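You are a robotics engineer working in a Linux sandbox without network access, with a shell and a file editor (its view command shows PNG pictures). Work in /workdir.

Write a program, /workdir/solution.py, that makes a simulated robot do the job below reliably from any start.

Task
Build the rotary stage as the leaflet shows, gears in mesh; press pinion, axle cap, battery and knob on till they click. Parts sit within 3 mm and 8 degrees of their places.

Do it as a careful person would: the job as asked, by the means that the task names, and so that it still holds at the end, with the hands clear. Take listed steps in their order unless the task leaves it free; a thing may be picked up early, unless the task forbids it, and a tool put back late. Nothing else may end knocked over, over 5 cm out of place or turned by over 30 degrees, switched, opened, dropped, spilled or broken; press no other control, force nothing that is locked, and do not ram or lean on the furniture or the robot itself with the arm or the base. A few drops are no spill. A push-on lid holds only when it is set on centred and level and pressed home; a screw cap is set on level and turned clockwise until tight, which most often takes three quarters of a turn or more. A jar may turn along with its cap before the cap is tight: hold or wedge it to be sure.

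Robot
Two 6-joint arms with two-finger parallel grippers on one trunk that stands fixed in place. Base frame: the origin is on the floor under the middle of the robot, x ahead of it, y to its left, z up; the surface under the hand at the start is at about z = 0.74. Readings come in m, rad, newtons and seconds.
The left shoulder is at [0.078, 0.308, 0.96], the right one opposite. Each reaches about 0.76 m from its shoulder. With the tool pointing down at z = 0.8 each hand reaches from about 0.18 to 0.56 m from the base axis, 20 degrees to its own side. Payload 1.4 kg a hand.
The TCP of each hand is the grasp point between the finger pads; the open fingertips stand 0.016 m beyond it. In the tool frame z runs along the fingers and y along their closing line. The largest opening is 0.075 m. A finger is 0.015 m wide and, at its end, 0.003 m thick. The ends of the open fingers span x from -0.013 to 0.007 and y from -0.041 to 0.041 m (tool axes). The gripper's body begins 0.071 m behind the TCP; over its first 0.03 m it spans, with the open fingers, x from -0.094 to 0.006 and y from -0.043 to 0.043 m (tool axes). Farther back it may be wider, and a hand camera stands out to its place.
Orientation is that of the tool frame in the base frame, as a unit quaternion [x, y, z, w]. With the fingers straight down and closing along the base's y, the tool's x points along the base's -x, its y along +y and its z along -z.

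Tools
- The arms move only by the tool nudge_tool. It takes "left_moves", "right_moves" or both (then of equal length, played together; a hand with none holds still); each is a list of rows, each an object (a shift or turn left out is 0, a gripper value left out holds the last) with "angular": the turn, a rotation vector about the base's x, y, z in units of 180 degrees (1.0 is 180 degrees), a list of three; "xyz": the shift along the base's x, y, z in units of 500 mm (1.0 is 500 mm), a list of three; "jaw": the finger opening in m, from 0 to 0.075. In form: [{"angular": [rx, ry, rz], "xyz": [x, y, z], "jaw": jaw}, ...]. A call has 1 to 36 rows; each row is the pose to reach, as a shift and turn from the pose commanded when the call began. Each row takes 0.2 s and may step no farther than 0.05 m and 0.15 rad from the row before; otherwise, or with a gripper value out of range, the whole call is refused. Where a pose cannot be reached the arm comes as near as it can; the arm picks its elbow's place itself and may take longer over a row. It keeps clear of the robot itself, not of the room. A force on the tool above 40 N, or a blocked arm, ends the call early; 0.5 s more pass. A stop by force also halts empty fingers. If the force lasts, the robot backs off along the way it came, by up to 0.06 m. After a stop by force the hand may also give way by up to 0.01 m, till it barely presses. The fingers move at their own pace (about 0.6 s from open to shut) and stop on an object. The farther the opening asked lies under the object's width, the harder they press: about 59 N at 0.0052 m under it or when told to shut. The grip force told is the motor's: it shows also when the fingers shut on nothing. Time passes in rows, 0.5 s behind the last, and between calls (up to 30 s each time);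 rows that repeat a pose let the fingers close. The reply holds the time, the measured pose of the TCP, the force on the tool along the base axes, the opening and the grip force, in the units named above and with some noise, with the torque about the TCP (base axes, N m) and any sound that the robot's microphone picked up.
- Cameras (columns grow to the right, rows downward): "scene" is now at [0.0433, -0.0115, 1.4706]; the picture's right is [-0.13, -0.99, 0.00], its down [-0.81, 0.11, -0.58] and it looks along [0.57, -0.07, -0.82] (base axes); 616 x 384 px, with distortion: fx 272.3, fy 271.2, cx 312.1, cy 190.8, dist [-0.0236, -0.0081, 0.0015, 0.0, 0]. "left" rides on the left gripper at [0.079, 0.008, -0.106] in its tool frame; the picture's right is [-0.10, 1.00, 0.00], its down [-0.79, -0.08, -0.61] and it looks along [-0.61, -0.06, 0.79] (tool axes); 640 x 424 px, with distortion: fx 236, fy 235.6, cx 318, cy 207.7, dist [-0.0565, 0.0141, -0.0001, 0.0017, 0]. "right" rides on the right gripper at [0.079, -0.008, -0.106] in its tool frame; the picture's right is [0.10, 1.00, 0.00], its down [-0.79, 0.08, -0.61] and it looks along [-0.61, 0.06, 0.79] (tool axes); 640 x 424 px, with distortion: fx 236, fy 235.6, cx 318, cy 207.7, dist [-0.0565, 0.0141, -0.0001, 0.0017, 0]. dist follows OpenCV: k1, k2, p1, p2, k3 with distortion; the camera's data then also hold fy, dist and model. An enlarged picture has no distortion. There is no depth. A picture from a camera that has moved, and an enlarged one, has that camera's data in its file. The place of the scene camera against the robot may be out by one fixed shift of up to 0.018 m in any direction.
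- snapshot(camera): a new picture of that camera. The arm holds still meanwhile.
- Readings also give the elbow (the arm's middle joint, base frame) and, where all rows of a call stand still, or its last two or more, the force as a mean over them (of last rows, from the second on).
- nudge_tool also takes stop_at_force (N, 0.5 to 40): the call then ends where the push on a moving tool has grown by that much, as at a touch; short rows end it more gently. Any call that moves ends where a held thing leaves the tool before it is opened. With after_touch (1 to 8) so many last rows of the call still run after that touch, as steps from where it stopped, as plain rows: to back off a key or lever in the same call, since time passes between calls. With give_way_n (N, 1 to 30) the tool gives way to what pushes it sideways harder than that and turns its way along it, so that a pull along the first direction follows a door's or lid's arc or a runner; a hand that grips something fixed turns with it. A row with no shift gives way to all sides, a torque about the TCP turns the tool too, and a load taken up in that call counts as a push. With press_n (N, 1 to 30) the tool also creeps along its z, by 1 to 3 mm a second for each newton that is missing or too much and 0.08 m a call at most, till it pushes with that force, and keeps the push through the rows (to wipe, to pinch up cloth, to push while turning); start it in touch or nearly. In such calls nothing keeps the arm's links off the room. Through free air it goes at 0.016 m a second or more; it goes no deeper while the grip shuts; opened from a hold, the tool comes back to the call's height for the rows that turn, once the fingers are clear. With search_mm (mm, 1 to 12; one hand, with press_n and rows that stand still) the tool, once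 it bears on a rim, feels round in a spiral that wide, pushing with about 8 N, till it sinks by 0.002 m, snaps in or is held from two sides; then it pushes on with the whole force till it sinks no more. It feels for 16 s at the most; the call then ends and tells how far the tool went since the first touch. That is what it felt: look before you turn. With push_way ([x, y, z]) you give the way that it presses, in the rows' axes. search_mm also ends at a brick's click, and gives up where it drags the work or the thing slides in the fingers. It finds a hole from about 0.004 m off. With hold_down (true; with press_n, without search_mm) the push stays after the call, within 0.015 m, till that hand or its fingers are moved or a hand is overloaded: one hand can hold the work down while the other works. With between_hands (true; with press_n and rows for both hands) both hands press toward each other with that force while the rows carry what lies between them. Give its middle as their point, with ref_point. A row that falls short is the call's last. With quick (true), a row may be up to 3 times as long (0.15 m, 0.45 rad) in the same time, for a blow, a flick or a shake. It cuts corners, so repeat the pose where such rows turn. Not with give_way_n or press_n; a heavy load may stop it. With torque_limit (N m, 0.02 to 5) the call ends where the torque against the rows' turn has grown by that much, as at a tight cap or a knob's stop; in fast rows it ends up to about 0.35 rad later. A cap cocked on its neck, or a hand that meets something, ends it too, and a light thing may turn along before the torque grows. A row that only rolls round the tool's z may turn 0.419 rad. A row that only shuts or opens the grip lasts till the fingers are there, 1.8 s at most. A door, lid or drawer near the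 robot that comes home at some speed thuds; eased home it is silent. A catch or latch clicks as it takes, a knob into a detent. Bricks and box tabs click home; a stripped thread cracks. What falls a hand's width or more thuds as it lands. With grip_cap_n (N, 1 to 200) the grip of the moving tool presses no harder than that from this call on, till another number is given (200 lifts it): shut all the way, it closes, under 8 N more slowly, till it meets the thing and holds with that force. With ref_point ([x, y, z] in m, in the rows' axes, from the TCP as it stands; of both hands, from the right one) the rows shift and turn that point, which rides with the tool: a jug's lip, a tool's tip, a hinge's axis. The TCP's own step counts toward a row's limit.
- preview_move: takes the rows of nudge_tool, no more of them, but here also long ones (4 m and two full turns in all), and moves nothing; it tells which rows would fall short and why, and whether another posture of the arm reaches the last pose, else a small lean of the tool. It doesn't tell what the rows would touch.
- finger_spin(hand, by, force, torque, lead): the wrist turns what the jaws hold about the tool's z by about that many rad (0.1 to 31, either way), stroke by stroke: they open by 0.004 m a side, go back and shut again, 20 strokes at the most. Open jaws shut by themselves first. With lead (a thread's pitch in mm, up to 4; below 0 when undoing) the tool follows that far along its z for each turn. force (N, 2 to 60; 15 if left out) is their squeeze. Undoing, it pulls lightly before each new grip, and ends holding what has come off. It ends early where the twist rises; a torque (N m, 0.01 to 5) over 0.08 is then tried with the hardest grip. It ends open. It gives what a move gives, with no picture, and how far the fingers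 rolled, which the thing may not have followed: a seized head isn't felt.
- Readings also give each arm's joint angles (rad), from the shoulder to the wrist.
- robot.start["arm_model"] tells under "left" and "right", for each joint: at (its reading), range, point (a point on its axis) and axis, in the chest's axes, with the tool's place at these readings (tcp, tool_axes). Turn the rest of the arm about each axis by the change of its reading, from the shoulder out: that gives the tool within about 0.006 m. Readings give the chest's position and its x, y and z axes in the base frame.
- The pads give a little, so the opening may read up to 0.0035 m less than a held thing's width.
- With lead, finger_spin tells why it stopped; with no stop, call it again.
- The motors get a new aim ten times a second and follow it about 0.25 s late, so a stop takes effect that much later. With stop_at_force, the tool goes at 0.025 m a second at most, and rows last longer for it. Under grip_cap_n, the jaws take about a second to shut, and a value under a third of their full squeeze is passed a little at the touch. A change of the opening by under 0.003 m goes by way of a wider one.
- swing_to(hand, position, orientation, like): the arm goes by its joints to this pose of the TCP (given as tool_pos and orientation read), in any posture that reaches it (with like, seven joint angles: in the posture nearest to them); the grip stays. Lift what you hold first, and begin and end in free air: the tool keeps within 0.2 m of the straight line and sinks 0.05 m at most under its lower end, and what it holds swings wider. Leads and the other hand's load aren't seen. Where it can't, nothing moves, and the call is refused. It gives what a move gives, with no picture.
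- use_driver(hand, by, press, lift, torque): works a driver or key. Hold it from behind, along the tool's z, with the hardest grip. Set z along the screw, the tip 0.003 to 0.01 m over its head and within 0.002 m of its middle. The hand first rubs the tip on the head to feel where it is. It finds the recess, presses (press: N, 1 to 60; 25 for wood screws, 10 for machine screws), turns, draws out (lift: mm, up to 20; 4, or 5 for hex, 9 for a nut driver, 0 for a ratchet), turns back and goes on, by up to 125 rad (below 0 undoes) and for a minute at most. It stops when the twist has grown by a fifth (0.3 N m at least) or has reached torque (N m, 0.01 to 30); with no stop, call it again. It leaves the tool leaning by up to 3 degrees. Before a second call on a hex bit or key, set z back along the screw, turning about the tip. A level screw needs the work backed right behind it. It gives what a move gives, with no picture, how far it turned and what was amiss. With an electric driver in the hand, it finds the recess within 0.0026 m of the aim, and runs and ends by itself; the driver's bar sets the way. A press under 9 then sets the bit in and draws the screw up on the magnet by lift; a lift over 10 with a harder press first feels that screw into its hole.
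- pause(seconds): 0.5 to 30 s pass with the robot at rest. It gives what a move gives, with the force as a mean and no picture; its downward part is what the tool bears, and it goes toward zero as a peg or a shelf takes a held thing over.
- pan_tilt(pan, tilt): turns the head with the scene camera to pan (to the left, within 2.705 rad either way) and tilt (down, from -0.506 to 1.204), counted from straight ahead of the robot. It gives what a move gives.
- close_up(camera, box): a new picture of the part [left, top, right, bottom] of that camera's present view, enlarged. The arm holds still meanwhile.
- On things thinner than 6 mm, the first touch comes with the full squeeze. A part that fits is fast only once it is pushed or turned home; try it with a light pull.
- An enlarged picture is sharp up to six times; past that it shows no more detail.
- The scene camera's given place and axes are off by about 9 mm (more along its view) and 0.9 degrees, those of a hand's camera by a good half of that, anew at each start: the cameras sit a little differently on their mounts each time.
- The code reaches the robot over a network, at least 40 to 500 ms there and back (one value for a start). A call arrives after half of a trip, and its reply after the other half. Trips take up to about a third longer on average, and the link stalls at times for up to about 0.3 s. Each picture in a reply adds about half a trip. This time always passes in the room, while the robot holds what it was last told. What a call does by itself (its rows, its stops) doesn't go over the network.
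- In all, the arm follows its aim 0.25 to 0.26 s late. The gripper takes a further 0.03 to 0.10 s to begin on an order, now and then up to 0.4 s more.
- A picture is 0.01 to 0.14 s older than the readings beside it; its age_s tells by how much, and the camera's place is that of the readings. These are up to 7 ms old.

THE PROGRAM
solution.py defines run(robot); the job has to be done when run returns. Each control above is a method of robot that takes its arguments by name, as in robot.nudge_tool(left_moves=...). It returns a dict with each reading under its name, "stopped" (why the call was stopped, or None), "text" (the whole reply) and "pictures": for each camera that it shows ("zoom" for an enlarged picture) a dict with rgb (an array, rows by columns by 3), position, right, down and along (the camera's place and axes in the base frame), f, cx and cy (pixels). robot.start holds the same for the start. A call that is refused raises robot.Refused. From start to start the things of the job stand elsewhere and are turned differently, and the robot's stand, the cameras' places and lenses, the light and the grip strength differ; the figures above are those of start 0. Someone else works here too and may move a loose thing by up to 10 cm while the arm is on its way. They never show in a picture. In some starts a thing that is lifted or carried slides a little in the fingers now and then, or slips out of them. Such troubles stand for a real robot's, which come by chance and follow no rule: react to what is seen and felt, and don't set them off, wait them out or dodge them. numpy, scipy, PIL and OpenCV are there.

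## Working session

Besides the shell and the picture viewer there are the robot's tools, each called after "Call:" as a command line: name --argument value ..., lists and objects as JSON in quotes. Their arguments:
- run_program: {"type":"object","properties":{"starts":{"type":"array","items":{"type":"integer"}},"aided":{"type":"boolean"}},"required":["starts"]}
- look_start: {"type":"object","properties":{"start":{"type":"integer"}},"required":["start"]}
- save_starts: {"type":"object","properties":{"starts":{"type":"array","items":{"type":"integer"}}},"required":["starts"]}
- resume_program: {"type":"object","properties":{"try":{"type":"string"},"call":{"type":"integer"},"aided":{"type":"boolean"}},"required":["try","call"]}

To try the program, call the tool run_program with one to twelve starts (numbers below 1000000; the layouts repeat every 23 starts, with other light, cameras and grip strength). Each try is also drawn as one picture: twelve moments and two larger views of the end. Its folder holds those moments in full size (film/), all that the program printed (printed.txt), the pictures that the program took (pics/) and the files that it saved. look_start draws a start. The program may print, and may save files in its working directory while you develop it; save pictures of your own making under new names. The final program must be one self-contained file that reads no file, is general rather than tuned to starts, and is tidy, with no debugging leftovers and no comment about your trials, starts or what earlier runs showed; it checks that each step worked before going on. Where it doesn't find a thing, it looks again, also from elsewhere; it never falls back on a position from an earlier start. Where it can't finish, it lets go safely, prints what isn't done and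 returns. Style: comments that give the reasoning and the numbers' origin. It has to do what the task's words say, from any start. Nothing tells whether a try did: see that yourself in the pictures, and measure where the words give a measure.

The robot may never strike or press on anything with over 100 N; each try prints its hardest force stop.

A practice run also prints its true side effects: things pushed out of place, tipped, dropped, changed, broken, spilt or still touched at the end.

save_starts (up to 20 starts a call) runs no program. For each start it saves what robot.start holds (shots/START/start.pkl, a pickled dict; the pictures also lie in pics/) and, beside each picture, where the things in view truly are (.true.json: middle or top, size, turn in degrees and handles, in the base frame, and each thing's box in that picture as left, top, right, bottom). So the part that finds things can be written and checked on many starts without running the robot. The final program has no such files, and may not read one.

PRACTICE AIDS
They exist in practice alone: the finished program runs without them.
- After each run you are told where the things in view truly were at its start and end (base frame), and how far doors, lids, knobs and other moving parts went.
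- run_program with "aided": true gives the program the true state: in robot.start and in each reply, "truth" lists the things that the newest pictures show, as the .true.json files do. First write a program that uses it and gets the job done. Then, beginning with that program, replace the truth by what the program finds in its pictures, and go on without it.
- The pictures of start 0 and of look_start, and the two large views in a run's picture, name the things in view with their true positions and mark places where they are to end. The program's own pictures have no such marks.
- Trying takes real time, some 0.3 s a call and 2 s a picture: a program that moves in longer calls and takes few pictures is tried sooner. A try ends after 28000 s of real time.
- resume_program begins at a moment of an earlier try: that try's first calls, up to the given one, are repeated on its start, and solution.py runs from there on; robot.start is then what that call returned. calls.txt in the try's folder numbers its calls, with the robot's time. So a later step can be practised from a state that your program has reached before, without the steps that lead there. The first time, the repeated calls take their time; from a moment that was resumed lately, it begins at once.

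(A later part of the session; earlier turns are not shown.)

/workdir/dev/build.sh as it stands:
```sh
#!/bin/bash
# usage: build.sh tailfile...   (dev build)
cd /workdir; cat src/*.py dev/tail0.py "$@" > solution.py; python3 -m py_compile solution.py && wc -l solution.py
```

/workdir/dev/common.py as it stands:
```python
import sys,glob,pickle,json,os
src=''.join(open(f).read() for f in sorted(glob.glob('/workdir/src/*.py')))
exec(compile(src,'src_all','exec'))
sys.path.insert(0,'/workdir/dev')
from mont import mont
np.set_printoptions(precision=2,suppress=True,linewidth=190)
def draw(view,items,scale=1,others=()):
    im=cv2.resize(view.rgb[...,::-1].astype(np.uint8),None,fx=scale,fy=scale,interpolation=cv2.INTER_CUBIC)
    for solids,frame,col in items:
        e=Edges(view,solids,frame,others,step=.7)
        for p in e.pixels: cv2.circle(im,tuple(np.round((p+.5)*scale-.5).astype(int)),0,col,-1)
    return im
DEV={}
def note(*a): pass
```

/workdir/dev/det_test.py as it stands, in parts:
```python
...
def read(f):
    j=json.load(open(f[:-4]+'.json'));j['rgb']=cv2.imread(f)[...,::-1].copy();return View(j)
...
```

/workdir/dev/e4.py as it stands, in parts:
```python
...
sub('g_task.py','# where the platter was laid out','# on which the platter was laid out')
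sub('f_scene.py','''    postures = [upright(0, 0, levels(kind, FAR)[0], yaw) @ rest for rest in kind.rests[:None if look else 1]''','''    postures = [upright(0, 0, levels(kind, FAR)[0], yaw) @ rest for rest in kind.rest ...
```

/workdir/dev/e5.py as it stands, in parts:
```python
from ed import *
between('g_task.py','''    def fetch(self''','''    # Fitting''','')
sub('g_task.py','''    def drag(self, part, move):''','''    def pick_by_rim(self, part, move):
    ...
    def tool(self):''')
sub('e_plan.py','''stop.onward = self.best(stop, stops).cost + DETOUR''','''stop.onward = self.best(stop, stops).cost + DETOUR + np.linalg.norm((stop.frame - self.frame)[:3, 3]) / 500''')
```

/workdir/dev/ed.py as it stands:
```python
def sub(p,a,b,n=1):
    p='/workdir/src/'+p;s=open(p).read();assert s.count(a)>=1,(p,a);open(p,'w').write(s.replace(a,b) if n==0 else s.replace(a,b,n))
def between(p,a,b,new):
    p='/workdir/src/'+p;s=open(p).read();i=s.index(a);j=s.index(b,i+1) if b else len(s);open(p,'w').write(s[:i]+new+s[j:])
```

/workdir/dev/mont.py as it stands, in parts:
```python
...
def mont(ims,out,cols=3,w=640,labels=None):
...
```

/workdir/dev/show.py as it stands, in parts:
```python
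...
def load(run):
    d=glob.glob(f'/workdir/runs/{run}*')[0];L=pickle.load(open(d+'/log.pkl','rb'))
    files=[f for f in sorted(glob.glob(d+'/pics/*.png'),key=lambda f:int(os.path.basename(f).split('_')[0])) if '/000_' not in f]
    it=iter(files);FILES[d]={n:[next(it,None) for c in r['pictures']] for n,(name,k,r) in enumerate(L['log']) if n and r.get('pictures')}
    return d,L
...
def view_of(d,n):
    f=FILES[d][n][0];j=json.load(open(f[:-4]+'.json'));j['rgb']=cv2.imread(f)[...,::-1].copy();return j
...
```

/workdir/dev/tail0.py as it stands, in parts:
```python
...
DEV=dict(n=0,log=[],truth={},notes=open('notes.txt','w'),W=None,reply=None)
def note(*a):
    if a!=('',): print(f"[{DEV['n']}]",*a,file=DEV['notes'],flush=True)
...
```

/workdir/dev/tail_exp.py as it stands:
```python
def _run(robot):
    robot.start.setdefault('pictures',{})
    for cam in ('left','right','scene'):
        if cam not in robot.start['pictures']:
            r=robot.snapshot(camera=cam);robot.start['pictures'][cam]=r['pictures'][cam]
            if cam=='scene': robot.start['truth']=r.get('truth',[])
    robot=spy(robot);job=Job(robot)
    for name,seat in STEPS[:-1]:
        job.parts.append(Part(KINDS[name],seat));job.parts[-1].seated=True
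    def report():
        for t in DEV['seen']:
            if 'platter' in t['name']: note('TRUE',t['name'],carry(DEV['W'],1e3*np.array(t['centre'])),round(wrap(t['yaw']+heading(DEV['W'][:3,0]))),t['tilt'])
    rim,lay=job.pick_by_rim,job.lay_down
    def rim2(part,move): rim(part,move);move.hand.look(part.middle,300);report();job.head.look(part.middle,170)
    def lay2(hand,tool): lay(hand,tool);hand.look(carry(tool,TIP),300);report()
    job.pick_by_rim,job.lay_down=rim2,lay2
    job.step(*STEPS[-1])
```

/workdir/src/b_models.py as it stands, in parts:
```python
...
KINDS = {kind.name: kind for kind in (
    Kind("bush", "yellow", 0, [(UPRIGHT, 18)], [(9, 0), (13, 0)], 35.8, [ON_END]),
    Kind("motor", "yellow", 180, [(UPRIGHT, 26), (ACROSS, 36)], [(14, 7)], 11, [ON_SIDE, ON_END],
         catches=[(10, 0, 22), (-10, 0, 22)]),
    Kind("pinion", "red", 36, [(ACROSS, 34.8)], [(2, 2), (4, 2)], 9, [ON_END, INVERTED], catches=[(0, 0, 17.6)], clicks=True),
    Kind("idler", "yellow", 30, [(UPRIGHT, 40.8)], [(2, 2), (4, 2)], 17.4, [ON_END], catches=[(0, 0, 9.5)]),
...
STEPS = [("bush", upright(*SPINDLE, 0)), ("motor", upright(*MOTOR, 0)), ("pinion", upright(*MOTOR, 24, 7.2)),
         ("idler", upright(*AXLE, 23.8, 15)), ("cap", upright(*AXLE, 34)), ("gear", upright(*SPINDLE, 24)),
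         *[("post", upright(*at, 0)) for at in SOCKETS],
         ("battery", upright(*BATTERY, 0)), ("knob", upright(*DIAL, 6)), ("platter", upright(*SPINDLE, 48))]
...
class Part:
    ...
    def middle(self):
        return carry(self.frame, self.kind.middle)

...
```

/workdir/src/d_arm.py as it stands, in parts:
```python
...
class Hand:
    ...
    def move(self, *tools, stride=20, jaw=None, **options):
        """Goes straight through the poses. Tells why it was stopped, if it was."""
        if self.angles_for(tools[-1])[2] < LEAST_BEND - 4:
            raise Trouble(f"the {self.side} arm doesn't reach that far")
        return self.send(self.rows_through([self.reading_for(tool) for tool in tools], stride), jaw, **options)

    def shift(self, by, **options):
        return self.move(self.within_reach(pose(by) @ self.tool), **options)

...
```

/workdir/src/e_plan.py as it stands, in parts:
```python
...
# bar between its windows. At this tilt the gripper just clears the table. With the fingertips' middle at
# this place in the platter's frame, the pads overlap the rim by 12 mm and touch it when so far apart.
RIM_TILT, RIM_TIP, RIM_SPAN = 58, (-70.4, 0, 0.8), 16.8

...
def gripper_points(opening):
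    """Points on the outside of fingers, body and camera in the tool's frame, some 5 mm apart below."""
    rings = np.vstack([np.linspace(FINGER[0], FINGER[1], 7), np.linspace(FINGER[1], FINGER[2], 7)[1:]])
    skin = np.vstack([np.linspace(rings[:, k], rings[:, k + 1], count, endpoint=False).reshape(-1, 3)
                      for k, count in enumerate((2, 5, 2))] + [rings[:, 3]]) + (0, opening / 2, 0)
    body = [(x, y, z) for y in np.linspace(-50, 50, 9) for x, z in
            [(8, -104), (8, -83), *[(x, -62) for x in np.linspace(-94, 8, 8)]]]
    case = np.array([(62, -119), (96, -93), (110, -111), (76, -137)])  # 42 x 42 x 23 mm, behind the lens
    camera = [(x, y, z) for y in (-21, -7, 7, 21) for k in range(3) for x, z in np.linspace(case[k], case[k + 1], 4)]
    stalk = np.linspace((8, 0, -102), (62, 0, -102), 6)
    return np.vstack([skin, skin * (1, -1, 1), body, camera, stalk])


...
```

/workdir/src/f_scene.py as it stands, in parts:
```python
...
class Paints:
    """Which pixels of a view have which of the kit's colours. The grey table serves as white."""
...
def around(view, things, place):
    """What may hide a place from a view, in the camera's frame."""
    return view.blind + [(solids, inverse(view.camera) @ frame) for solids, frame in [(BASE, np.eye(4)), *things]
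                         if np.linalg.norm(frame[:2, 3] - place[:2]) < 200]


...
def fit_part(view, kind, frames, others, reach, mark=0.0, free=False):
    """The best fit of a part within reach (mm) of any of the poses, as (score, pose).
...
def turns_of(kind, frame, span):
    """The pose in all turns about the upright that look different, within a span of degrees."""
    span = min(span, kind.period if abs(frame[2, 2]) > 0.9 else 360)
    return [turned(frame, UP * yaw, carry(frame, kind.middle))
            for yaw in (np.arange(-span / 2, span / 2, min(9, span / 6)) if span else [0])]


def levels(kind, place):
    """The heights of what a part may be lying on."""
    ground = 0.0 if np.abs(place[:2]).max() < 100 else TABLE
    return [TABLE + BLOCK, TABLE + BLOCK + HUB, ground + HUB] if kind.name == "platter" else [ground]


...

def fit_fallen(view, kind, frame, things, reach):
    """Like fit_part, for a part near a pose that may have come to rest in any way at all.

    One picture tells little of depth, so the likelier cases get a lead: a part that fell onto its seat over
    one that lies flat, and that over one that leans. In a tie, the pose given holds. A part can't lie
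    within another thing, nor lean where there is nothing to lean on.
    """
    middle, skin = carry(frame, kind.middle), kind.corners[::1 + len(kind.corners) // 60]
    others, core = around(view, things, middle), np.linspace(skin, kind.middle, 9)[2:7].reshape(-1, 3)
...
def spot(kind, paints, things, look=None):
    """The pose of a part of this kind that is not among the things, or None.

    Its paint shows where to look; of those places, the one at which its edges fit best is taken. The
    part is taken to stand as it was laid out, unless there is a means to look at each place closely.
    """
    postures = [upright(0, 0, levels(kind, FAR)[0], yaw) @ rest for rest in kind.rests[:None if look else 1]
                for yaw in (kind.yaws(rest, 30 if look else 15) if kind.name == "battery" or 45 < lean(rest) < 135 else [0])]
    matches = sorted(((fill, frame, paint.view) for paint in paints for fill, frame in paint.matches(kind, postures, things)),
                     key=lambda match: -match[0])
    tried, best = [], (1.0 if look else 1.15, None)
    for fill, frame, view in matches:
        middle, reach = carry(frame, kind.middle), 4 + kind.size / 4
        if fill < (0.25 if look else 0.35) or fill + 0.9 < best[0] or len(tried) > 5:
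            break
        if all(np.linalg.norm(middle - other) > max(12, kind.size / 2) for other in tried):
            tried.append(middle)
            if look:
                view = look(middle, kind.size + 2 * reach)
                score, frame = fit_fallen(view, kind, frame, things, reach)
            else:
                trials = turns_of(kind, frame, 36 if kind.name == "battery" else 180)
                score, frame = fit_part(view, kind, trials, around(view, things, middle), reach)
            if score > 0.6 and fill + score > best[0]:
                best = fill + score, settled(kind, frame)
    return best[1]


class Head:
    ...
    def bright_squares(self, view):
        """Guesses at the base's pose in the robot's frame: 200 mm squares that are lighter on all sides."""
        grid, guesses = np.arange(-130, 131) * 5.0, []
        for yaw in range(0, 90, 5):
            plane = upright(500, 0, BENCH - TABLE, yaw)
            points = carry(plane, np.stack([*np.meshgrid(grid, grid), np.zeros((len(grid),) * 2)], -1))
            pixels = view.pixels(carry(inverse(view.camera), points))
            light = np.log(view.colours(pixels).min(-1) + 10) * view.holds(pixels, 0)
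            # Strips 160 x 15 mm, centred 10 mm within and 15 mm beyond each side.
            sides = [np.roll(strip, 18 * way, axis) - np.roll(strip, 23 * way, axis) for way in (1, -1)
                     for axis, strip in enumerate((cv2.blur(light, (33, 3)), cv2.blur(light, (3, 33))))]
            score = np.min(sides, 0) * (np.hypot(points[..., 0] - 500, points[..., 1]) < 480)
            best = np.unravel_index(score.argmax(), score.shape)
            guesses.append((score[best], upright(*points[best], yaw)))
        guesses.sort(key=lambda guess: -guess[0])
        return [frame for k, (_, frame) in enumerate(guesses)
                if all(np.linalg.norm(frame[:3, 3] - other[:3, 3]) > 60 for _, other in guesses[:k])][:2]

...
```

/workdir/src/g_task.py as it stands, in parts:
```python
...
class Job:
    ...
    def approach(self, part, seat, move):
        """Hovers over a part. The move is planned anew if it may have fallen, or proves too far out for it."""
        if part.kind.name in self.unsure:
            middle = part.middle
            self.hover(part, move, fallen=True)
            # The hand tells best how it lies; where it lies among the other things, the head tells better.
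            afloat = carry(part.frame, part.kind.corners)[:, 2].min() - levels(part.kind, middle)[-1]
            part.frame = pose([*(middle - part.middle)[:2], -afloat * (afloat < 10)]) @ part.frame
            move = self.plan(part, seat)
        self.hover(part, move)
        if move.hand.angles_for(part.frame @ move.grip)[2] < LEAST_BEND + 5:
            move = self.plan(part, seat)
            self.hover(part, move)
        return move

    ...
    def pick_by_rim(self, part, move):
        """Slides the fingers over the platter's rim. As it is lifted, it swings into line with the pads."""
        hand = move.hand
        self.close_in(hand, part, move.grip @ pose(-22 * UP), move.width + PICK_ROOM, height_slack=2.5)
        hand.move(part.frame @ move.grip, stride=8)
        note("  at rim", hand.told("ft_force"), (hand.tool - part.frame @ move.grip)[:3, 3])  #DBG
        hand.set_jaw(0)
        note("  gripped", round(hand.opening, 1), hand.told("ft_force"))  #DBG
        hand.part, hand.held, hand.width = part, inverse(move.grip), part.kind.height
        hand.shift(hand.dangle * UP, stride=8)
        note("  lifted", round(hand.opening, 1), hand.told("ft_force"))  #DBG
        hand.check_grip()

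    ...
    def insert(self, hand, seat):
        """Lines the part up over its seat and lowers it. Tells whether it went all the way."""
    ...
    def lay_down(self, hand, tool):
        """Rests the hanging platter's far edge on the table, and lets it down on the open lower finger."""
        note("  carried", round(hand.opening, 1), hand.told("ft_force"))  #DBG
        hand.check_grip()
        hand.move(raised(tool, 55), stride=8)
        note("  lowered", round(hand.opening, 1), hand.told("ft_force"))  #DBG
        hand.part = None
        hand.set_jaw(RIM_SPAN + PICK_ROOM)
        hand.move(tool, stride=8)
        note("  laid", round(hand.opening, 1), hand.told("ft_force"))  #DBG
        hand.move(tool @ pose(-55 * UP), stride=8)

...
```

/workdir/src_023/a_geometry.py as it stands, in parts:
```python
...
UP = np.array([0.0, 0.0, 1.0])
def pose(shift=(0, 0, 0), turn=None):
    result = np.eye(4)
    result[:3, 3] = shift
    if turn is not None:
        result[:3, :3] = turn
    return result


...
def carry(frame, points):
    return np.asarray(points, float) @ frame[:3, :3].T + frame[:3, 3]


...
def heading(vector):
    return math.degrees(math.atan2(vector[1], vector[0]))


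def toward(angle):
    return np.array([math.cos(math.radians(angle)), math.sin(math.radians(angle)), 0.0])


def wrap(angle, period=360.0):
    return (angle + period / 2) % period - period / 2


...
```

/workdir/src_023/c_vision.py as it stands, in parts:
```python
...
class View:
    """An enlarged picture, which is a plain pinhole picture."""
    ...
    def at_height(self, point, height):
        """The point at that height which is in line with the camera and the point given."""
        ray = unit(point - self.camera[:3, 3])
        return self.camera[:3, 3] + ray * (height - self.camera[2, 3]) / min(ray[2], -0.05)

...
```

```bash
cd /workdir/dev; cat ed.py; python3 - <<'EOF'
from ed import *
sub('f_scene','for _, other in guesses[:k])][:2]','for _, other in guesses[:k])][:6]')
sub('e_plan','''    case = np.array''','''    flanks = list(itertools.product(np.linspace(-94, 8, 8), (-50, 50), np.linspace(-115, -75, 4)))
    case = np.array''')
sub('e_plan','skin * (1, -1, 1), body, camera, stalk','skin * (1, -1, 1), body, flanks, camera, stalk')
sub('g_task','''            afloat = carry(part.frame, part.kind.corners)[:, 2].min() - levels(part.kind, middle)[-1]
''','''            afloat = min(carry(part.frame, part.kind.corners)[:, 2].min() - np.array(levels(part.kind, middle)), key=abs)
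''')
EOF
```

```text
def sub(p,a,b,n=1):
    p='/workdir/src/'+p;s=open(p).read();assert s.count(a)>=1,(p,a);open(p,'w').write(s.replace(a,b) if n==0 else s.replace(a,b,n))
def between(p,a,b,new):
    p='/workdir/src/'+p;s=open(p).read();i=s.index(a);j=s.index(b,i+1) if b else len(s);open(p,'w').write(s[:i]+new+s[j:])Traceback (most recent call last):
  File "<stdin>", line 2, in <module>
  File "/workdir/dev/ed.py", line 2, in sub
    p='/workdir/src/'+p;s=open(p).read();assert s.count(a)>=1,(p,a);open(p,'w').write(s.replace(a,b) if n==0 else s.replace(a,b,n))
                          ~~~~^^^
FileNotFoundError: [Errno 2] No such file or directory: '/workdir/src/f_scene'
```

```bash
cd /workdir/dev; python3 - <<'EOF'
from ed import *
sub('f_scene.py','for _, other in guesses[:k])][:2]','for _, other in guesses[:k])][:6]')
sub('e_plan.py','''    case = np.array''','''    flanks = list(itertools.product(np.linspace(-94, 8, 8), (-50, 50), np.linspace(-115, -75, 4)))
    case = np.array''')
sub('e_plan.py','skin * (1, -1, 1), body, camera, stalk','skin * (1, -1, 1), body, flanks, camera, stalk')
sub('g_task.py','''            afloat = carry(part.frame, part.kind.corners)[:, 2].min() - levels(part.kind, middle)[-1]
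''','''            afloat = min(carry(part.frame, part.kind.corners)[:, 2].min() - np.array(levels(part.kind, middle)), key=abs)
''')
sub('g_task.py','''        hand.shift(hand.dangle * UP, stride=8)
''','''        # Its far half bears on the block meanwhile, so the rim has to rise on an arc or the block is drawn along.
        goal = part.frame @ move.grip
        hand.move(*(pose(rise * UP + out * toward(heading(goal[:3, 2]))) @ goal for rise, out in ((35, 6), (hand.dangle, 20))), stride=8)
''')
s=open('/workdir/dev/tail_exp.py').read()
s=s.replace("""note('TRUE',t['name'],carry(DEV['W'],1e3*np.array(t['centre'])),round(wrap(t['yaw']+heading(DEV['W'][:3,0]))),t['tilt'])""","""note('TRUE',t['name'],carry(job.robot_frame,1e3*np.array(t['centre'])),round(wrap(t['yaw']+heading(job.robot_frame[:3,0]))),t['tilt'])""")
s=s.replace("def rim2(part,move): rim(part,move);","def rim2(part,move): report();rim(part,move);")
open('/workdir/dev/tail_exp.py','w').write(s)
EOF
cd ..; dev/build.sh dev/tail_exp.py
```

```text
1981 solution.py
```

Call:
resume_program --try "019_start79" --call 406 --aided true

```text
start 79: the program ran to its end; ended at 960 s after 114 calls; force stops 0; side effects: none; picture: runs/026_start79/film.png
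truly, at the start (base frame, m): roller post middle [0.497, 0.069, 0.764], turned -47.0 degrees; roller post middle [0.593, 0.077, 0.764], turned 13.0 degrees; roller post middle [0.69, 0.203, 0.764], turned -129.0 degrees; brass bush middle [0.634, 0.185, 0.752], turned -118.0 degrees; gear motor middle [0.223, -0.328, 0.756], turned -138.0 degrees; yellow idler gear middle [0.355, -0.205, 0.745], turned 168.0 degrees; blue drive gear middle [0.55, -0.392, 0.752], turned -24.0 degrees; stage platter middle [0.751, 0.025, 0.759], turned -126.0 degrees; red pinion middle [0.453, 0.003, 0.749], turned -86.0 degrees; axle cap middle [0.302, -0.233, 0.746], turned -122.0 degrees; stage battery middle [0.342, -0.449, 0.752], turned -141.0 degrees; speed knob middle [0.428, -0.24, 0.748], turned -93.0 degrees; stage base middle [0.539, -0.122, 0.767], turned -135.0 degrees
truly, at the end (base frame, m): roller post middle [0.469, -0.119, 0.776], turned 152.0 degrees; gear motor middle [0.494, -0.165, 0.768], turned 45.0 degrees; yellow idler gear middle [0.525, -0.175, 0.781], turned -164.0 degrees; blue drive gear middle [0.54, -0.122, 0.788], turned 151.0 degrees; stage platter middle [0.54, -0.122, 0.799], turned 45.0 degrees; red pinion middle [0.494, -0.165, 0.785], turned -27.0 degrees; stage battery middle [0.507, -0.05, 0.764], turned -135.0 degrees; speed knob middle [0.428, -0.122, 0.767], turned 17.0 degrees; gelatin box middle [0.087, -0.716, 0.755], turned -127.0 degrees; bouillon box middle [0.013, -0.642, 0.756], turned -141.0 degrees; beech test block middle [-0.058, -0.571, 0.757], turned -130.0 degrees
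```

```bash
cd /workdir; cut -c1-200 runs/026_start79/notes.txt | head -90
```

```text
[4] base [0.12, 0.12, 0.12, 0.13]
[5] base [0.12, 0.12, 0.1, 0.12]
[6] base [0.12, 0.07, 0.09, 0.1]
[7] base [0.54, 0.49, 0.71, 0.48]
[11]   survey platter [-254.4   45.     8.4] yaw 9 lean 0
[21] left taught 4 [ -1.7 -27.6   7.3   0.6  -2.5   1.2  -1.3  -0.4  -1.4   0.    0.1   0.1   0.1   0.    0.    0.   -0.2  -0.1] mount [-1.1 -2.1 -7.4]
[27]   base 0.66 1065.0 [ -0.6  -1.3   2.  -26.5 -11.3  13.9]
[29]   base 0.75 643.5 [0.  0.4 0.3 1.5 3.1 3.2]
[33] right taught 4 [ -8.2 -21.4  12.5   0.9  -0.6  -0.2   1.2  -0.6   1.4   0.   -0.    0.1   0.2   0.    0.    0.   -0.1  -0.1] mount [-4.5  0.5  0.5]
[33] platter left tilt 58 width 16.8 cost 5.6 goal [-195. -105.    8.] lean 0 angles [-11.2  74.9  46.1   5.3 -20.8  77.3]
[38]   locate platter 0.85 moved [-2.6  3.6 -1.3] yaw 9.3 lean 0
[38] TRUE stage platter [-244.1   72.2   -9.5] 9 0
[38] TRUE platter rest [-244.1   72.2  -18.5] -1 0
[40]   locate platter 0.97 moved [-0.8 -0.4 -0. ] yaw 9.4 lean 0
[42]   locate platter 0.97 moved [-0.1  0.4  0.3] yaw 9.4 lean 0
[42]   miss [-0.9  0.1  1.1] push 1.0
[43]   at rim [-5.5  1.2  2.1] [0.5 0.3 3.9]
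[44]   gripped 10.6 [ 2.2 -0.2  2.1]
[45]   lifted 7.7 [-1.2 -0.3 -1.9]
[46] TRUE stage platter [-244.8   77.2   17.5] 10 33
[46] TRUE platter rest [-245.5   70.8  -18.5] -3 0
[49]   carried 7.5 [ 0.5 -0.2 -0.5]
[50]   lowered 7.5 [-3.3 -0.4  1.7]
[52]   laid 30.6 [-3.6  0.2  2.1]
[54] TRUE stage platter [-180.6  -83.4  -20.5] 1 0
[54] TRUE platter rest [-245.5   70.8  -18.5] -4 0
[60]   survey platter [-186.3 -113.9    4.6] yaw 0 lean 0
[60] platter left tilt 58 width 16.8 cost 6.3 goal [ 195. -105.    8.] lean 0 angles [  1.5  62.9  67.5  19.7 -51.1  39.6]
[63]   locate platter 0.94 moved [-2.2  6.9 -9.3] yaw 0.5 lean 0
[63] TRUE stage platter [-180.6  -83.4  -20.5] 1 0
[63] TRUE platter rest [-245.5   70.8  -18.5] -4 0
[65]   locate platter 0.91 moved [-2.1  0.3  0.5] yaw 0.8 lean 0
[67]   locate platter 0.92 moved [ 0.2  0.  -0.1] yaw 0.7 lean 0
[67]   miss [ 0.1  0.3 -0.5] push 1.0
[68]   at rim [0.5 5.3 4.4] [-1.4 -1.3  5. ]
[69]   gripped 11.2 [1.9 1.7 2.3]
[70]   lifted 7.7 [ 0.   0.3 -1.5]
[71] TRUE stage platter [-174.3  -72.8   14.5] -2 31
[71] TRUE platter rest [-245.5   70.8  -18.5] -4 0
[74]   carried 7.5 [-0.8  0.9 -0.4]
[75]   lowered 7.5 [-2.8  1.5  2.1]
[77]   laid 30.6 [-1.3  2.4  1.6]
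[79] TRUE stage platter [203.3 -84.6 -20.5] -28 0
[79] TRUE platter rest [-245.5   70.8  -18.5] -4 0
[86]   survey platter [ 194.9 -114.     3.6] yaw -28 lean 0
[86] platter right tilt 10 width 34.2 cost 0.1 goal [ 0.  0. 48.] lean 0 angles [ 10.3  24.3 116.8  39.3  10.6 -85.3]
[88]   locate platter 0.95 moved [ 3.6  5.3 -9.2] yaw -27.7 lean 1
[90]   locate platter 0.92 moved [-0.3  0.8  0. ] yaw -27.6 lean 1
[92]   locate platter 0.87 moved [-0.2 -0.3  0.1] yaw -27.6 lean 1
[92]   miss [ 0.  -0.  -0.3] push 0.6
[93]   gripped 33.4 49.9
[97]   load 0.92 slid [ 0.4  0.1 -0.1] turn [0.4 0.7 0.2] views 1
[98]   head 0.86 295.0 [-2.2  4.3 -0.6]
[98]   at [-1.8  1.8 30. ] turn [-0.1  0.4 -0.6] F [ 2.   0.7 -0.2] w 33.4  
[100]   head 0.84 293.0 [-0.1  0.7 -0.4]
[100]   at [ 1.4  0.2 15.9] turn [-0.  -0.2 -0. ] F [-0.8 -1.  -0.9] w 33.4  
[102]   head 0.85 292.0 [-0.4  0.3  0.1]
[102]   at [-0.3  0.1 14.4] turn [ 0.1 -0.   0.1] F [-3.4 -2.5 -1.7] w 33.4  
[104]   head 0.85 296.0 [-0.5 -0.  -0.4]
[104]   at [-0.8 -0.2  4.8] turn [0.1 0.1 0.1] F [-3.1 -1.3 -1.5] w 33.4  
[106]   head 0.85 292.0 [-0.3  0.5  0.4]
[106]   at [-1.1  1.1 -0.3] turn [0.6 0.1 0.1] F [-0.2 -0.6  2.5] w 33.4  
[111]   inspect pinion 1.00 27.0 [0.1 0.1 0.2] [-0.1  0.3  1.4]
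[111]   inspect idler 0.92 35.0 [0.2 0.1 1.2] [-0.3  0.1  2.2]
[111]   inspect platter 0.82 852.0 [-0.6  0.4  0.5] [-0.4 -0.2 -0.1]
```

```bash
cd /workdir/dev; python3 - <<'EOF'
from ed import *
sub('f_scene.py','''                trials = turns_of(kind, frame, 36 if kind.name == "battery" else 180)
                score, frame = fit_part(view, kind, trials, around(view, things, middle), reach)
''','''                trials, others = turns_of(kind, frame, 36 if kind.name == "battery" else 180), around(view, things, middle)
                shifts = [pose(view.at_height(middle, level + kind.middle[2]) - middle) for level in levels(kind, middle)]
                score, frame = max((fit_part(view, kind, [shift @ trial for trial in trials], others, reach) for shift in shifts), key=by_score)
''')
EOF
cat > t31.py <<'EOF'
from show import *
d,L=load('026')
for n0 in (8,57,83):
    ns=[n for n in range(n0-2,n0+5) if L['log'][n][0]=='close_up' and L['log'][n][1]['camera']=='scene'][-4:]
    views=[]
    for n in ns:
        v=View(view_of(d,n));v.camera=L['cams'][n];v.height_doubt=.7;views.append(v)
    things=[(KINDS[a].solids,s) for a,s in STEPS[:-1]]
    fp=fit_part
    def spy_fit(*a,**k):
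        r=fp(*a,**k);print('   ',round(r[0],3),r[1][:3,3],round(heading(r[1][:3,0]),1));return r
    spot.__globals__['fit_part']=spy_fit
    f=spot(KINDS['platter'],[Paints(v) for v in views],things);print(ns,f[:3,3],heading(f[:3,0]))
    spot.__globals__['fit_part']=fp
EOF
python3 - <<'EOF'
import sys;sys.path.insert(0,'/workdir/dev')
s=open('/workdir/dev/show.py').read()
s=s.replace("    it=iter(files);","    first=[n for n,(name,k,r) in enumerate(L['log']) if n and r.get('pictures')];files=files[len(files)-len(first):] if any(not f.endswith('zoom.png') for f in files[:3]) else files\n    it=iter(files);")
open('/workdir/dev/show.py','w').write(s)
EOF
python3 t31.py
```

```text
    0.956 [-254.42   44.95    8.39] 9.0
    0.956 [-251.72   42.64   11.91] 9.0
    0.948 [-258.04   48.12    3.65] 9.0
[8, 9, 10, 11] [-254.43   44.96    8.39] 8.982703828057296
    0.908 [-186.26 -113.94    4.57] -0.4
    0.903 [-181.88 -116.78   11.13] -0.1
    0.906 [-190.4  -111.22   -1.72] -0.1
[57, 58, 59, 60] [-186.3  -113.9     4.57] -0.3730271430743559
    0.979 [ 194.91 -114.04    3.64] -27.9
    0.968 [ 195.42 -116.11    8.54] -27.9
    0.979 [ 194.42 -112.     -1.22] -27.7
[83, 84, 85, 86] [ 194.9  -113.96    3.64] -27.885673763955786
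```

```bash
cd /workdir/dev; python3 - <<'EOF'
from ed import *
between('f_scene.py','''                trials, others = turns_of(kind, frame, 36 if''','''            if score > 0.6 and fill''','''                score, frame = max((fit_standing(view, kind, frame, level, things, reach) for level in levels(kind, middle)), key=by_score)
''')
sub('f_scene.py','''def fit_fallen(''','''def fit_standing(view, kind, frame, level, things, reach):
    """Like fit_part, for an upright part on a level. At the wrong level, its size draws the fit off that."""
    middle = carry(frame, kind.middle)
    frame = pose(view.at_height(middle, level + kind.middle[2]) - middle) @ frame
    # The battery's paint has already told its turn.
    score, found = fit_part(view, kind, turns_of(kind, frame, 36 if kind.name == "battery" else 180), around(view, things, middle), reach)
    return score - abs(found[2, 3] - level) / 50, found


def fit_fallen(''')
EOF
python3 t31.py | grep -v '^ '; cd ..; dev/build.sh dev/tail_exp.py
```

```text
[8, 9, 10, 11] [-254.43   44.96    8.39] 8.982703828057296
[57, 58, 59, 60] [-190.4  -111.23   -1.72] -0.14819663440196726
[83, 84, 85, 86] [ 194.44 -112.01   -1.22] -27.722698667790677
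1989 solution.py
```

Call:
resume_program --try "019_start92" --call 440 --aided true

```text
start 92: the program ran to its end; ended at 888 s after 82 calls; force stops 0; side effects: none; picture: runs/027_start92/film.png
truly, at the start (base frame, m): roller post middle [0.63, 0.14, 0.764], turned -64.0 degrees; roller post middle [0.622, 0.21, 0.764], turned -38.0 degrees; roller post middle [0.418, 0.05, 0.764], turned 88.0 degrees; brass bush middle [0.471, 0.072, 0.752], turned -160.0 degrees; gear motor middle [0.645, -0.221, 0.756], turned 33.0 degrees; yellow idler gear middle [0.42, -0.473, 0.745], turned -40.0 degrees; blue drive gear middle [0.373, -0.362, 0.752], turned -147.0 degrees; stage platter middle [0.718, 0.006, 0.759], turned -111.0 degrees; red pinion middle [0.352, -0.252, 0.749], turned -120.0 degrees; axle cap middle [0.274, -0.094, 0.746], turned -44.0 degrees; stage battery middle [0.255, -0.32, 0.752], turned -20.0 degrees; speed knob middle [0.233, -0.182, 0.748], turned -50.0 degrees; stage base middle [0.469, -0.122, 0.767], turned -135.0 degrees
truly, at the end (base frame, m): roller post middle [0.399, -0.119, 0.776], turned -144.0 degrees; gear motor middle [0.423, -0.165, 0.768], turned 45.0 degrees; yellow idler gear middle [0.454, -0.175, 0.781], turned 44.0 degrees; blue drive gear middle [0.469, -0.123, 0.788], turned 91.0 degrees; stage platter middle [0.469, -0.123, 0.799], turned -134.0 degrees; stage battery middle [0.436, -0.05, 0.764], turned 45.0 degrees; speed knob middle [0.357, -0.122, 0.767], turned 101.0 degrees; gelatin box middle [0.016, -0.716, 0.755], turned -127.0 degrees; bouillon box middle [-0.058, -0.642, 0.756], turned -141.0 degrees
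the right arm was stopped on its way: stopped in row 20 (right hand): the held thing left the tool; the commanded pose is now the measured one; looking again
```

```bash
cd /workdir; cut -c1-200 runs/027_start92/notes.txt | grep -v taught | head -70
```

```text
[4] base [0.35, 0.29, 0.86, 0.34]
[8]   survey platter [-267.6   84.1    9.1] yaw 24 lean 0
[12]   base 0.65 966.0 [ 5.5 -0.5  0.2 28.2 -4.8 -7. ]
[23]   base 0.62 1029.0 [-1.9 -1.8  1.1 -5.2 28.3 10.3]
[29] platter right tilt 58 width 16.8 cost 5.2 goal [-195. -105.    8.] lean 0 angles [ 33.6  65.5  67.4 -12.2 -12.9  79.9]
[32]   locate platter 0.87 moved [-1.1 -5.4  4.9] yaw 24.1 lean 1
[32] TRUE stage platter [-278.1   98.    18.1] 24 0
[32] TRUE platter rest [-278.1   98.     9.1] 14 0
[34]   locate platter 0.96 moved [ 0.5 -0.5 -0.2] yaw 24.1 lean 1
[36]   locate platter 0.95 moved [-0.   0.1 -0. ] yaw 24.2 lean 1
[36]   miss [ 0.3  0.2 -0.4] push 1.9
[37]   at rim [-3.3 -1.7  2.1] [-0.4 -0.4  1.4]
[38]   gripped 9.5 [2.8 1.8 2.9]
[39]   lifted 7.7 [ 1.3  1.3 -0.7]
[40] TRUE stage platter [-280.2   98.7   45.1] 30 33
[40] TRUE platter rest [-273.9   95.1    9.1] 13 0
[42]    !! nudge_tool stopped in row 20 (right hand): the held thing left the tool; the commanded pose is now the measured one
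[42] TROUBLE the right arm was stopped on its way: stopped in row 20 (right hand): the held thing left the tool; the commanded pose is now the measured one stopped in row 20 (right hand): the held thi
[51]    postures [(0.91, 3), (0.88, 3), (0.88, 4), (0.88, 3), (0.78, 4), (0.78, 4)]
[51]   survey platter [-126.6 -154.2   -0.4] yaw 8 lean 0
[51] platter left tilt 38 width 34.2 cost 1.0 goal [ 0.  0. 48.] lean 0 angles [-27.7  38.4  98.2  11.   -5.3  -7.8]
[54]    postures [(0.86, 3), (0.74, 3), (0.74, 3), (0.83, 3), (0.73, 3), (0.73, 3)]
[54]   locate platter 0.86 moved [-1.   0.5 -4. ] yaw 8.3 lean 3
[54] platter left tilt 38 width 34.2 cost 1.0 goal [ 0.  0. 48.] lean 0 angles [-27.7  38.8  98.2  10.5  -5.2  -7.5]
[56]   locate platter 0.93 moved [ 0.1  0.8 -1.1] yaw 8.2 lean 3
[58]   locate platter 0.90 moved [-0.5  0.2 -0.2] yaw 8.3 lean 3
[60]   locate platter 0.92 moved [-0.4 -0.2  0.4] yaw 8.3 lean 3
[60]   miss [ 0.6  0.7 -0.4] push 1.8
[61]   gripped 33.2 58.0
[64]   load 0.87 slid [ 0.4 -0.4  0.3] turn [ 1.6 -2.5 -1.3] views 1
[65]   head 0.93 330.0 [ 0.9 -1.   0.9]
[65]   at [ 1.8 -1.4 32.4] turn [ 2.6 -1.8 -0.8] F [-5.2  4.6 -2.2] w 33.2  
[67]   head 0.95 283.0 [-2.1 -0.8  0.2]
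[67]   at [-3.5 -0.5 18.1] turn [ 0.1 -0.   0.4] F [-4.1  4.5 -1.3] w 33.2  
[69]   head 0.89 275.0 [-0.2 -0.2  0.5]
[69]   at [-0.7 -0.9 13.9] turn [-0.1 -0.   0.2] F [-0.5  1.3 -0.2] w 33.2  
[71]   head 0.94 287.0 [-0.3 -0.4  0.4]
[71]   at [ 0.9 -0.6  3.7] turn [-0.3  0.   0.1] F [-0.6  1.2 -0.1] w 33.2  
[73]   head 0.95 295.0 [0.2 0.7 0.7]
[73]   at [0.9 0.1 1.4] turn [-0.1 -0.   0.1] F [0.9 0.4 8. ] w 33.2  
[79]   inspect pinion 0.50 6.0 [ 0.   0.  -1.1] [-0.   0.   3.6]
[79]   inspect idler 0.91 39.0 [-0.1 -0.   0.6] [ 0.  -0.2 -0.2]
[79]   inspect platter 0.81 842.0 [0.6 0.5 0.7] [-0.3 -0.2  0.6]
```

```bash
cd /workdir; grep -h "load" runs/019_start92/notes.txt | cut -c1-100; python3 - <<'EOF'
import pickle,numpy as np
np.set_printoptions(precision=1,suppress=True,linewidth=200)
d=pickle.load(open('/workdir/runs/027_start92/log.pkl','rb'))
for i in range(37,45):
    n,k,r=d['log'][i]
    if n=='nudge_tool': print(i,r['t'],len(k.get('right_moves',[])),1e3*np.array(r['right_tool_pos']),r['right_ft_force'],np.degrees(r['right_joint angles']),r['right_grip_width'],r['right_finger_force'],r.get('heard'))
for row in d['log'][42][1]['right_moves']: print(np.array(row['xyz'])*500,np.array(row['angular'])*180,end=' | ')
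EOF
```

```text
[40]   load 0.99 slid [ 0.6  0.1 -0.1] turn [-0.  -1.3  0. ] views 1
[79]   load 0.96 slid [ 0.1 -0.1  0.2] turn [ 0.2  0.3 -0.3] views 1
[109]   load 0.87 slid [2.2 0.1 0.6] turn [0.2 0.7 0.2] views 1
[139]   load 0.94 slid [-0.1  0.1  0.8] turn [ 0.1 -0.4  0. ] views 1
[173]   load 0.98 slid [1.  0.3 0.6] turn [-0.1 -0.1 -0. ] views 1
[207]   load 0.97 slid [ 1.6 -0.2  0. ] turn [0.4 0.8 0.5] views 1
[242]   load 0.85 slid [ 1.7 -0.  -0.4] turn [ 0.  -0.9 -0. ] views 1
[280]   load 0.99 slid [-0.2 -0.1  0.4] turn [-0.  -1.5 -0. ] views 1
[312]   load 0.97 slid [-0.2 -0.3 -0.2] turn [ 0.2 -2.1 -0.1] views 1
[347]   load 0.97 slid [-1.2  0.1  1.3] turn [-0.   0.6  0. ] views 1
[385]   load 0.83 slid [1.  0.1 0.6] turn [-0.1  0.4  0.3] views 1
[420]   load 0.95 slid [-0.6  0.2  0.7] turn [-0.5  1.5 -0.1] views 1
[481]   load 1.00 slid [ 1.2 -0.2 -0.1] turn [ 0.1  0.5 -0.1] views 1
37 792.6 4 [630.  -10.1 781.5] [-3.3, -1.7, 2.1] [ 34.1  64.5   0.   82.5 -27.2 102.9 -80.1] 0.0309 0.0 None
38 793.8 2 [642.1  -5.1 805.3] [2.8, 1.8, 2.9] [ 34.1  64.5   0.   81.6 -32.2 103.9 -81. ] 0.0095 58.7 None
39 797.1 13 [644.3  -5.8 849.4] [1.3, 1.3, -0.7] [ 33.3  57.3   0.   74.9  -8.4 101.4 -80.5] 0.0077 59.3 None
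42 802.3 20 [436.7 101.8 926.6] [-0.3, -0.5, -1.6] [ 61.7  51.3   0.   61.3  35.5 138.4 -35. ] 0.0 45.3 None
43 803.6 2 [437.2 102.3 928. ] [-0.8, -0.5, -0.6] [ 61.7  51.3   0.   60.9  35.6 138.4 -35. ] 0.014 0.0 None
44 808.3 20 [ 440.6 -350.   975.2] [4.7, 1.1, 0.3] [  3.5  16.5   0.   90.   54.9 113.9  -7.8] 0.014 0.1 None
[ 0.   0.  24.3] [ 0. -0. -0.] | [ 0.   0.  48.6] [ 0. -0. -0.] | [ 0.1  0.  72.9] [ 0. -0. -0.] | [ 0.1  0.  97.1] [ 0. -0. -0.] | [-12.7  10.5  95. ] [ 0.2  1.1 -2. ] | [-25.5  20.9  92.9] [ 0.5  2.2 -4.1] | [-39.1  30.4  92.9] [ 0.6  2.9 -6.1] | [-52.7  40.   92.9] [ 0.7  3.6 -8.1] | [-66.9  48.6  92.9] [  0.7   3.8 -10.1] | [-81.2  57.2  92.9] [  0.8   4.1 -12.1] | [-96.   65.   92.9] [  0.8   4.  -13.9] | [-110.7   72.8   92.9] [  0.9   3.8 -15.8] | [-125.8   79.9   92.9] [  1.    3.3 -17.5] | [-140.9   86.9   92.9] [  1.1   2.7 -19.2] | [-156.2   93.3   92.9] [  1.4   1.7 -20.8] | [-171.5   99.6   92.9] [  1.6   0.7 -22.3] | [-186.9  105.4   92.9] [  2.   -0.6 -23.6] | [-202.3  111.2   92.9] [  2.4  -1.9 -24.9] | [-202.3  111.2   72.2] [  2.4  -1.9 -24.9] | [-202.3  111.2   51.5] [  2.4  -1.9 -24.9] | 
```

View /workdir/runs/027_start92/film.png

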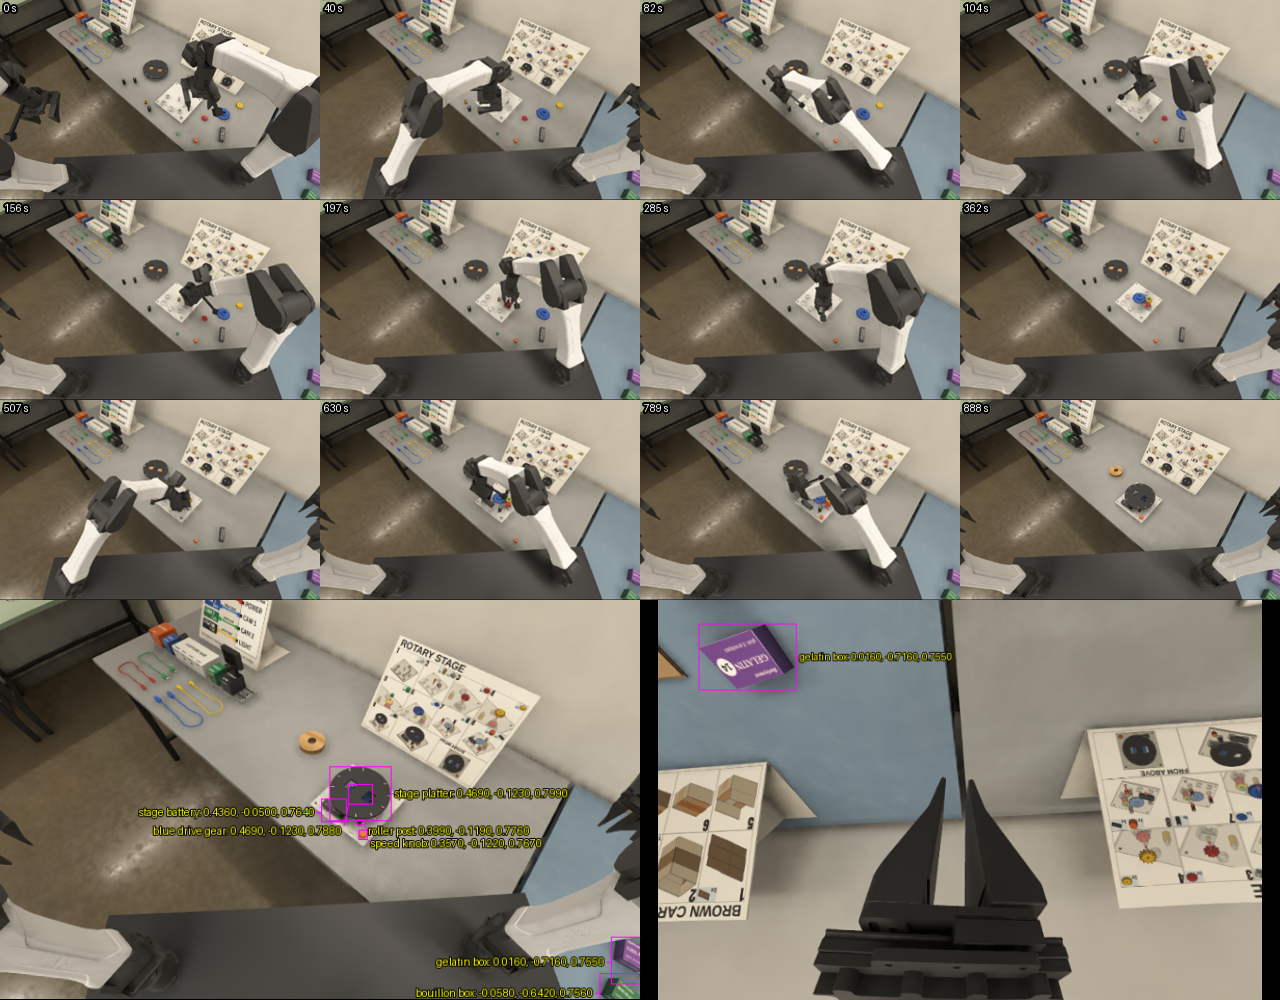

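```bash
cd /workdir/dev; python3 - <<'EOF'
from show import *
ims=[]
for run,ns in (('027',(40,)),('026',(46,71))):
    d,L=load(run)
    for n in ns:
        j=view_of(d,n);im=(255*(j['rgb'][...,::-1]/255.)**.6).astype(np.uint8);h,w=im.shape[:2];print(im.shape,j['f'])
        ims.append(cv2.resize(im[int(h*.3):int(h*.8),int(w*.35):int(w*.65)],None,fx=3,fy=3,interpolation=cv2.INTER_CUBIC))
mont(ims,'/workdir/pics/m.png',3,400)
EOF
```

```text
(422, 640, 3) 222.6
(422, 640, 3) 222.6
(422, 640, 3) 222.6
```

View /workdir/pics/m.png

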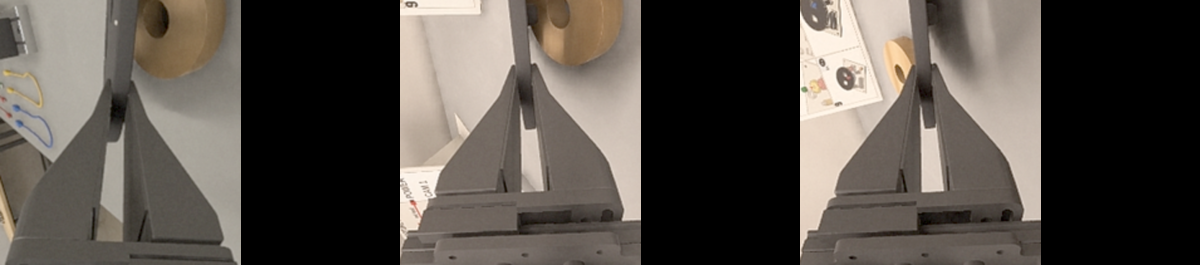

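```bash
cd /workdir/dev; python3 - <<'EOF'
from ed import *
sub('e_plan.py','overlap the rim by 12 mm','overlap the rim by 20 mm')
sub('e_plan.py','58, (-70.4, 0, 0.8), 16.8','58, (-62.3, 0, -1.3), 21.8')
sub('g_task.py','move.grip @ pose(-22 * UP)','move.grip @ pose(-30 * UP)')
sub('g_task.py','hand.move(tool @ pose(-55 * UP), stride=8)','hand.move(tool @ pose(-60 * UP), stride=8)')
EOF
cd ..; dev/build.sh dev/tail_exp.py
```

```text
1989 solution.py
```

Call:
resume_program --try "019_start92" --call 440 --aided true

```text
start 92: the program ran to its end; ended at 879 s after 86 calls; force stops 0; side effects: none; picture: runs/028_start92/film.png
truly, at the start (base frame, m): roller post middle [0.63, 0.14, 0.764], turned -64.0 degrees; roller post middle [0.622, 0.21, 0.764], turned -38.0 degrees; roller post middle [0.418, 0.05, 0.764], turned 88.0 degrees; brass bush middle [0.471, 0.072, 0.752], turned -160.0 degrees; gear motor middle [0.645, -0.221, 0.756], turned 33.0 degrees; yellow idler gear middle [0.42, -0.473, 0.745], turned -40.0 degrees; blue drive gear middle [0.373, -0.362, 0.752], turned -147.0 degrees; stage platter middle [0.718, 0.006, 0.759], turned -111.0 degrees; red pinion middle [0.352, -0.252, 0.749], turned -120.0 degrees; axle cap middle [0.274, -0.094, 0.746], turned -44.0 degrees; stage battery middle [0.255, -0.32, 0.752], turned -20.0 degrees; speed knob middle [0.233, -0.182, 0.748], turned -50.0 degrees; stage base middle [0.469, -0.122, 0.767], turned -135.0 degrees
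truly, at the end (base frame, m): roller post middle [0.399, -0.119, 0.776], turned -143.0 degrees; gear motor middle [0.423, -0.165, 0.768], turned 45.0 degrees; yellow idler gear middle [0.454, -0.175, 0.781], turned 44.0 degrees; blue drive gear middle [0.469, -0.123, 0.788], turned 91.0 degrees; stage platter middle [0.47, -0.123, 0.799], turned -135.0 degrees; red pinion middle [0.423, -0.165, 0.785], turned 153.0 degrees; stage battery middle [0.436, -0.05, 0.764], turned 45.0 degrees; speed knob middle [0.357, -0.122, 0.767], turned 101.0 degrees; gelatin box middle [0.016, -0.716, 0.755], turned -127.0 degrees; bouillon box middle [-0.058, -0.642, 0.756], turned -141.0 degrees
```

```bash
cd /workdir; cut -c1-200 runs/028_start92/notes.txt | grep -v -e taught -e head -e inspect -e ' base' | head -50
```

```text
[8]   survey platter [-267.6   84.1    9.1] yaw 24 lean 0
[29] platter right tilt 58 width 21.8 cost 5.7 goal [-195. -105.    8.] lean 0 angles [ 20.5  65.4  67.4  -9.8  23.3 103.9]
[32]   locate platter 0.93 moved [ 0.2 -4.6  4.3] yaw 24.2 lean 0
[32] TRUE stage platter [-278.1   98.    18.1] 24 0
[32] TRUE platter rest [-278.1   98.     9.1] 14 0
[34]   locate platter 0.93 moved [ 0.8  0.  -1.1] yaw 24.2 lean 0
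[36]   locate platter 0.93 moved [-0.5 -0.9  0.2] yaw 24.3 lean 0
[36]   miss [-0.7 -0.8  0.8] push 1.9
[37]   at rim [-3.7 -1.3  2.1] [-1.6  0.   2.7]
[38]   gripped 8.1 [-0.4  0.4  5. ]
[39]   lifted 7.7 [2.1 0.7 1.2]
[40] TRUE stage platter [-282.4   96.6   46.1] 28 34
[40] TRUE platter rest [-280.2  101.5    9.1] 19 0
[43]   carried 7.6 [-1.  -0.2  0.2]
[44]   lowered 7.6 [-2.  -1.7  1.2]
[46]   laid 35.6 [-2.5 -2.4  2.3]
[48] TRUE stage platter [-203.   -89.7    7.1] 0 0
[48] TRUE platter rest [-268.2  100.8    9.1] 21 0
[55]   survey platter [-191.  -103.4   -1.5] yaw -1 lean 0
[55] platter left tilt 38 width 34.2 cost 1.0 goal [ 0.  0. 48.] lean 0 angles [-20.7  51.   73.1  25.9 -15.  -21.1]
[58]   locate platter 0.90 moved [ 0.7  0.8 -4.3] yaw -0.2 lean 1
[60]   locate platter 0.94 moved [2.1 1.  0. ] yaw -0.3 lean 1
[62]   locate platter 0.92 moved [ 0.2 -0.   0.2] yaw -0.3 lean 1
[62]   miss [ 0.3 -0.2  0.8] push 0.7
[63]   gripped 33.2 57.9
[68]   load 0.88 slid [ 4.2 -0.2  4.6] turn [-0.2 -1.3 -0.1] views 2
[69]   at [ 1.  -1.4 48.1] turn [0.9 0.4 0. ] F [ 2.3 -1.  -2. ] w 33.0  
[71]   at [-0.7 -0.7 23. ] turn [0.3 0.4 0.2] F [-3.4  3.9 -2.1] w 33.0  
[73]   at [-1.  -0.3 12.1] turn [0.1 0.2 0.1] F [-5.8  6.9 -1.7] w 33.0  
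[75]   at [-0.2 -1.2  5.1] turn [-0.2 -0.1 -0.1] F [-4.4  4.8 -1.3] w 33.0  
[77]   at [-0.1  0.1  1.7] turn [ 0.  -0.2  0. ] F [-1.   0.1  6.7] w 33.0  
```

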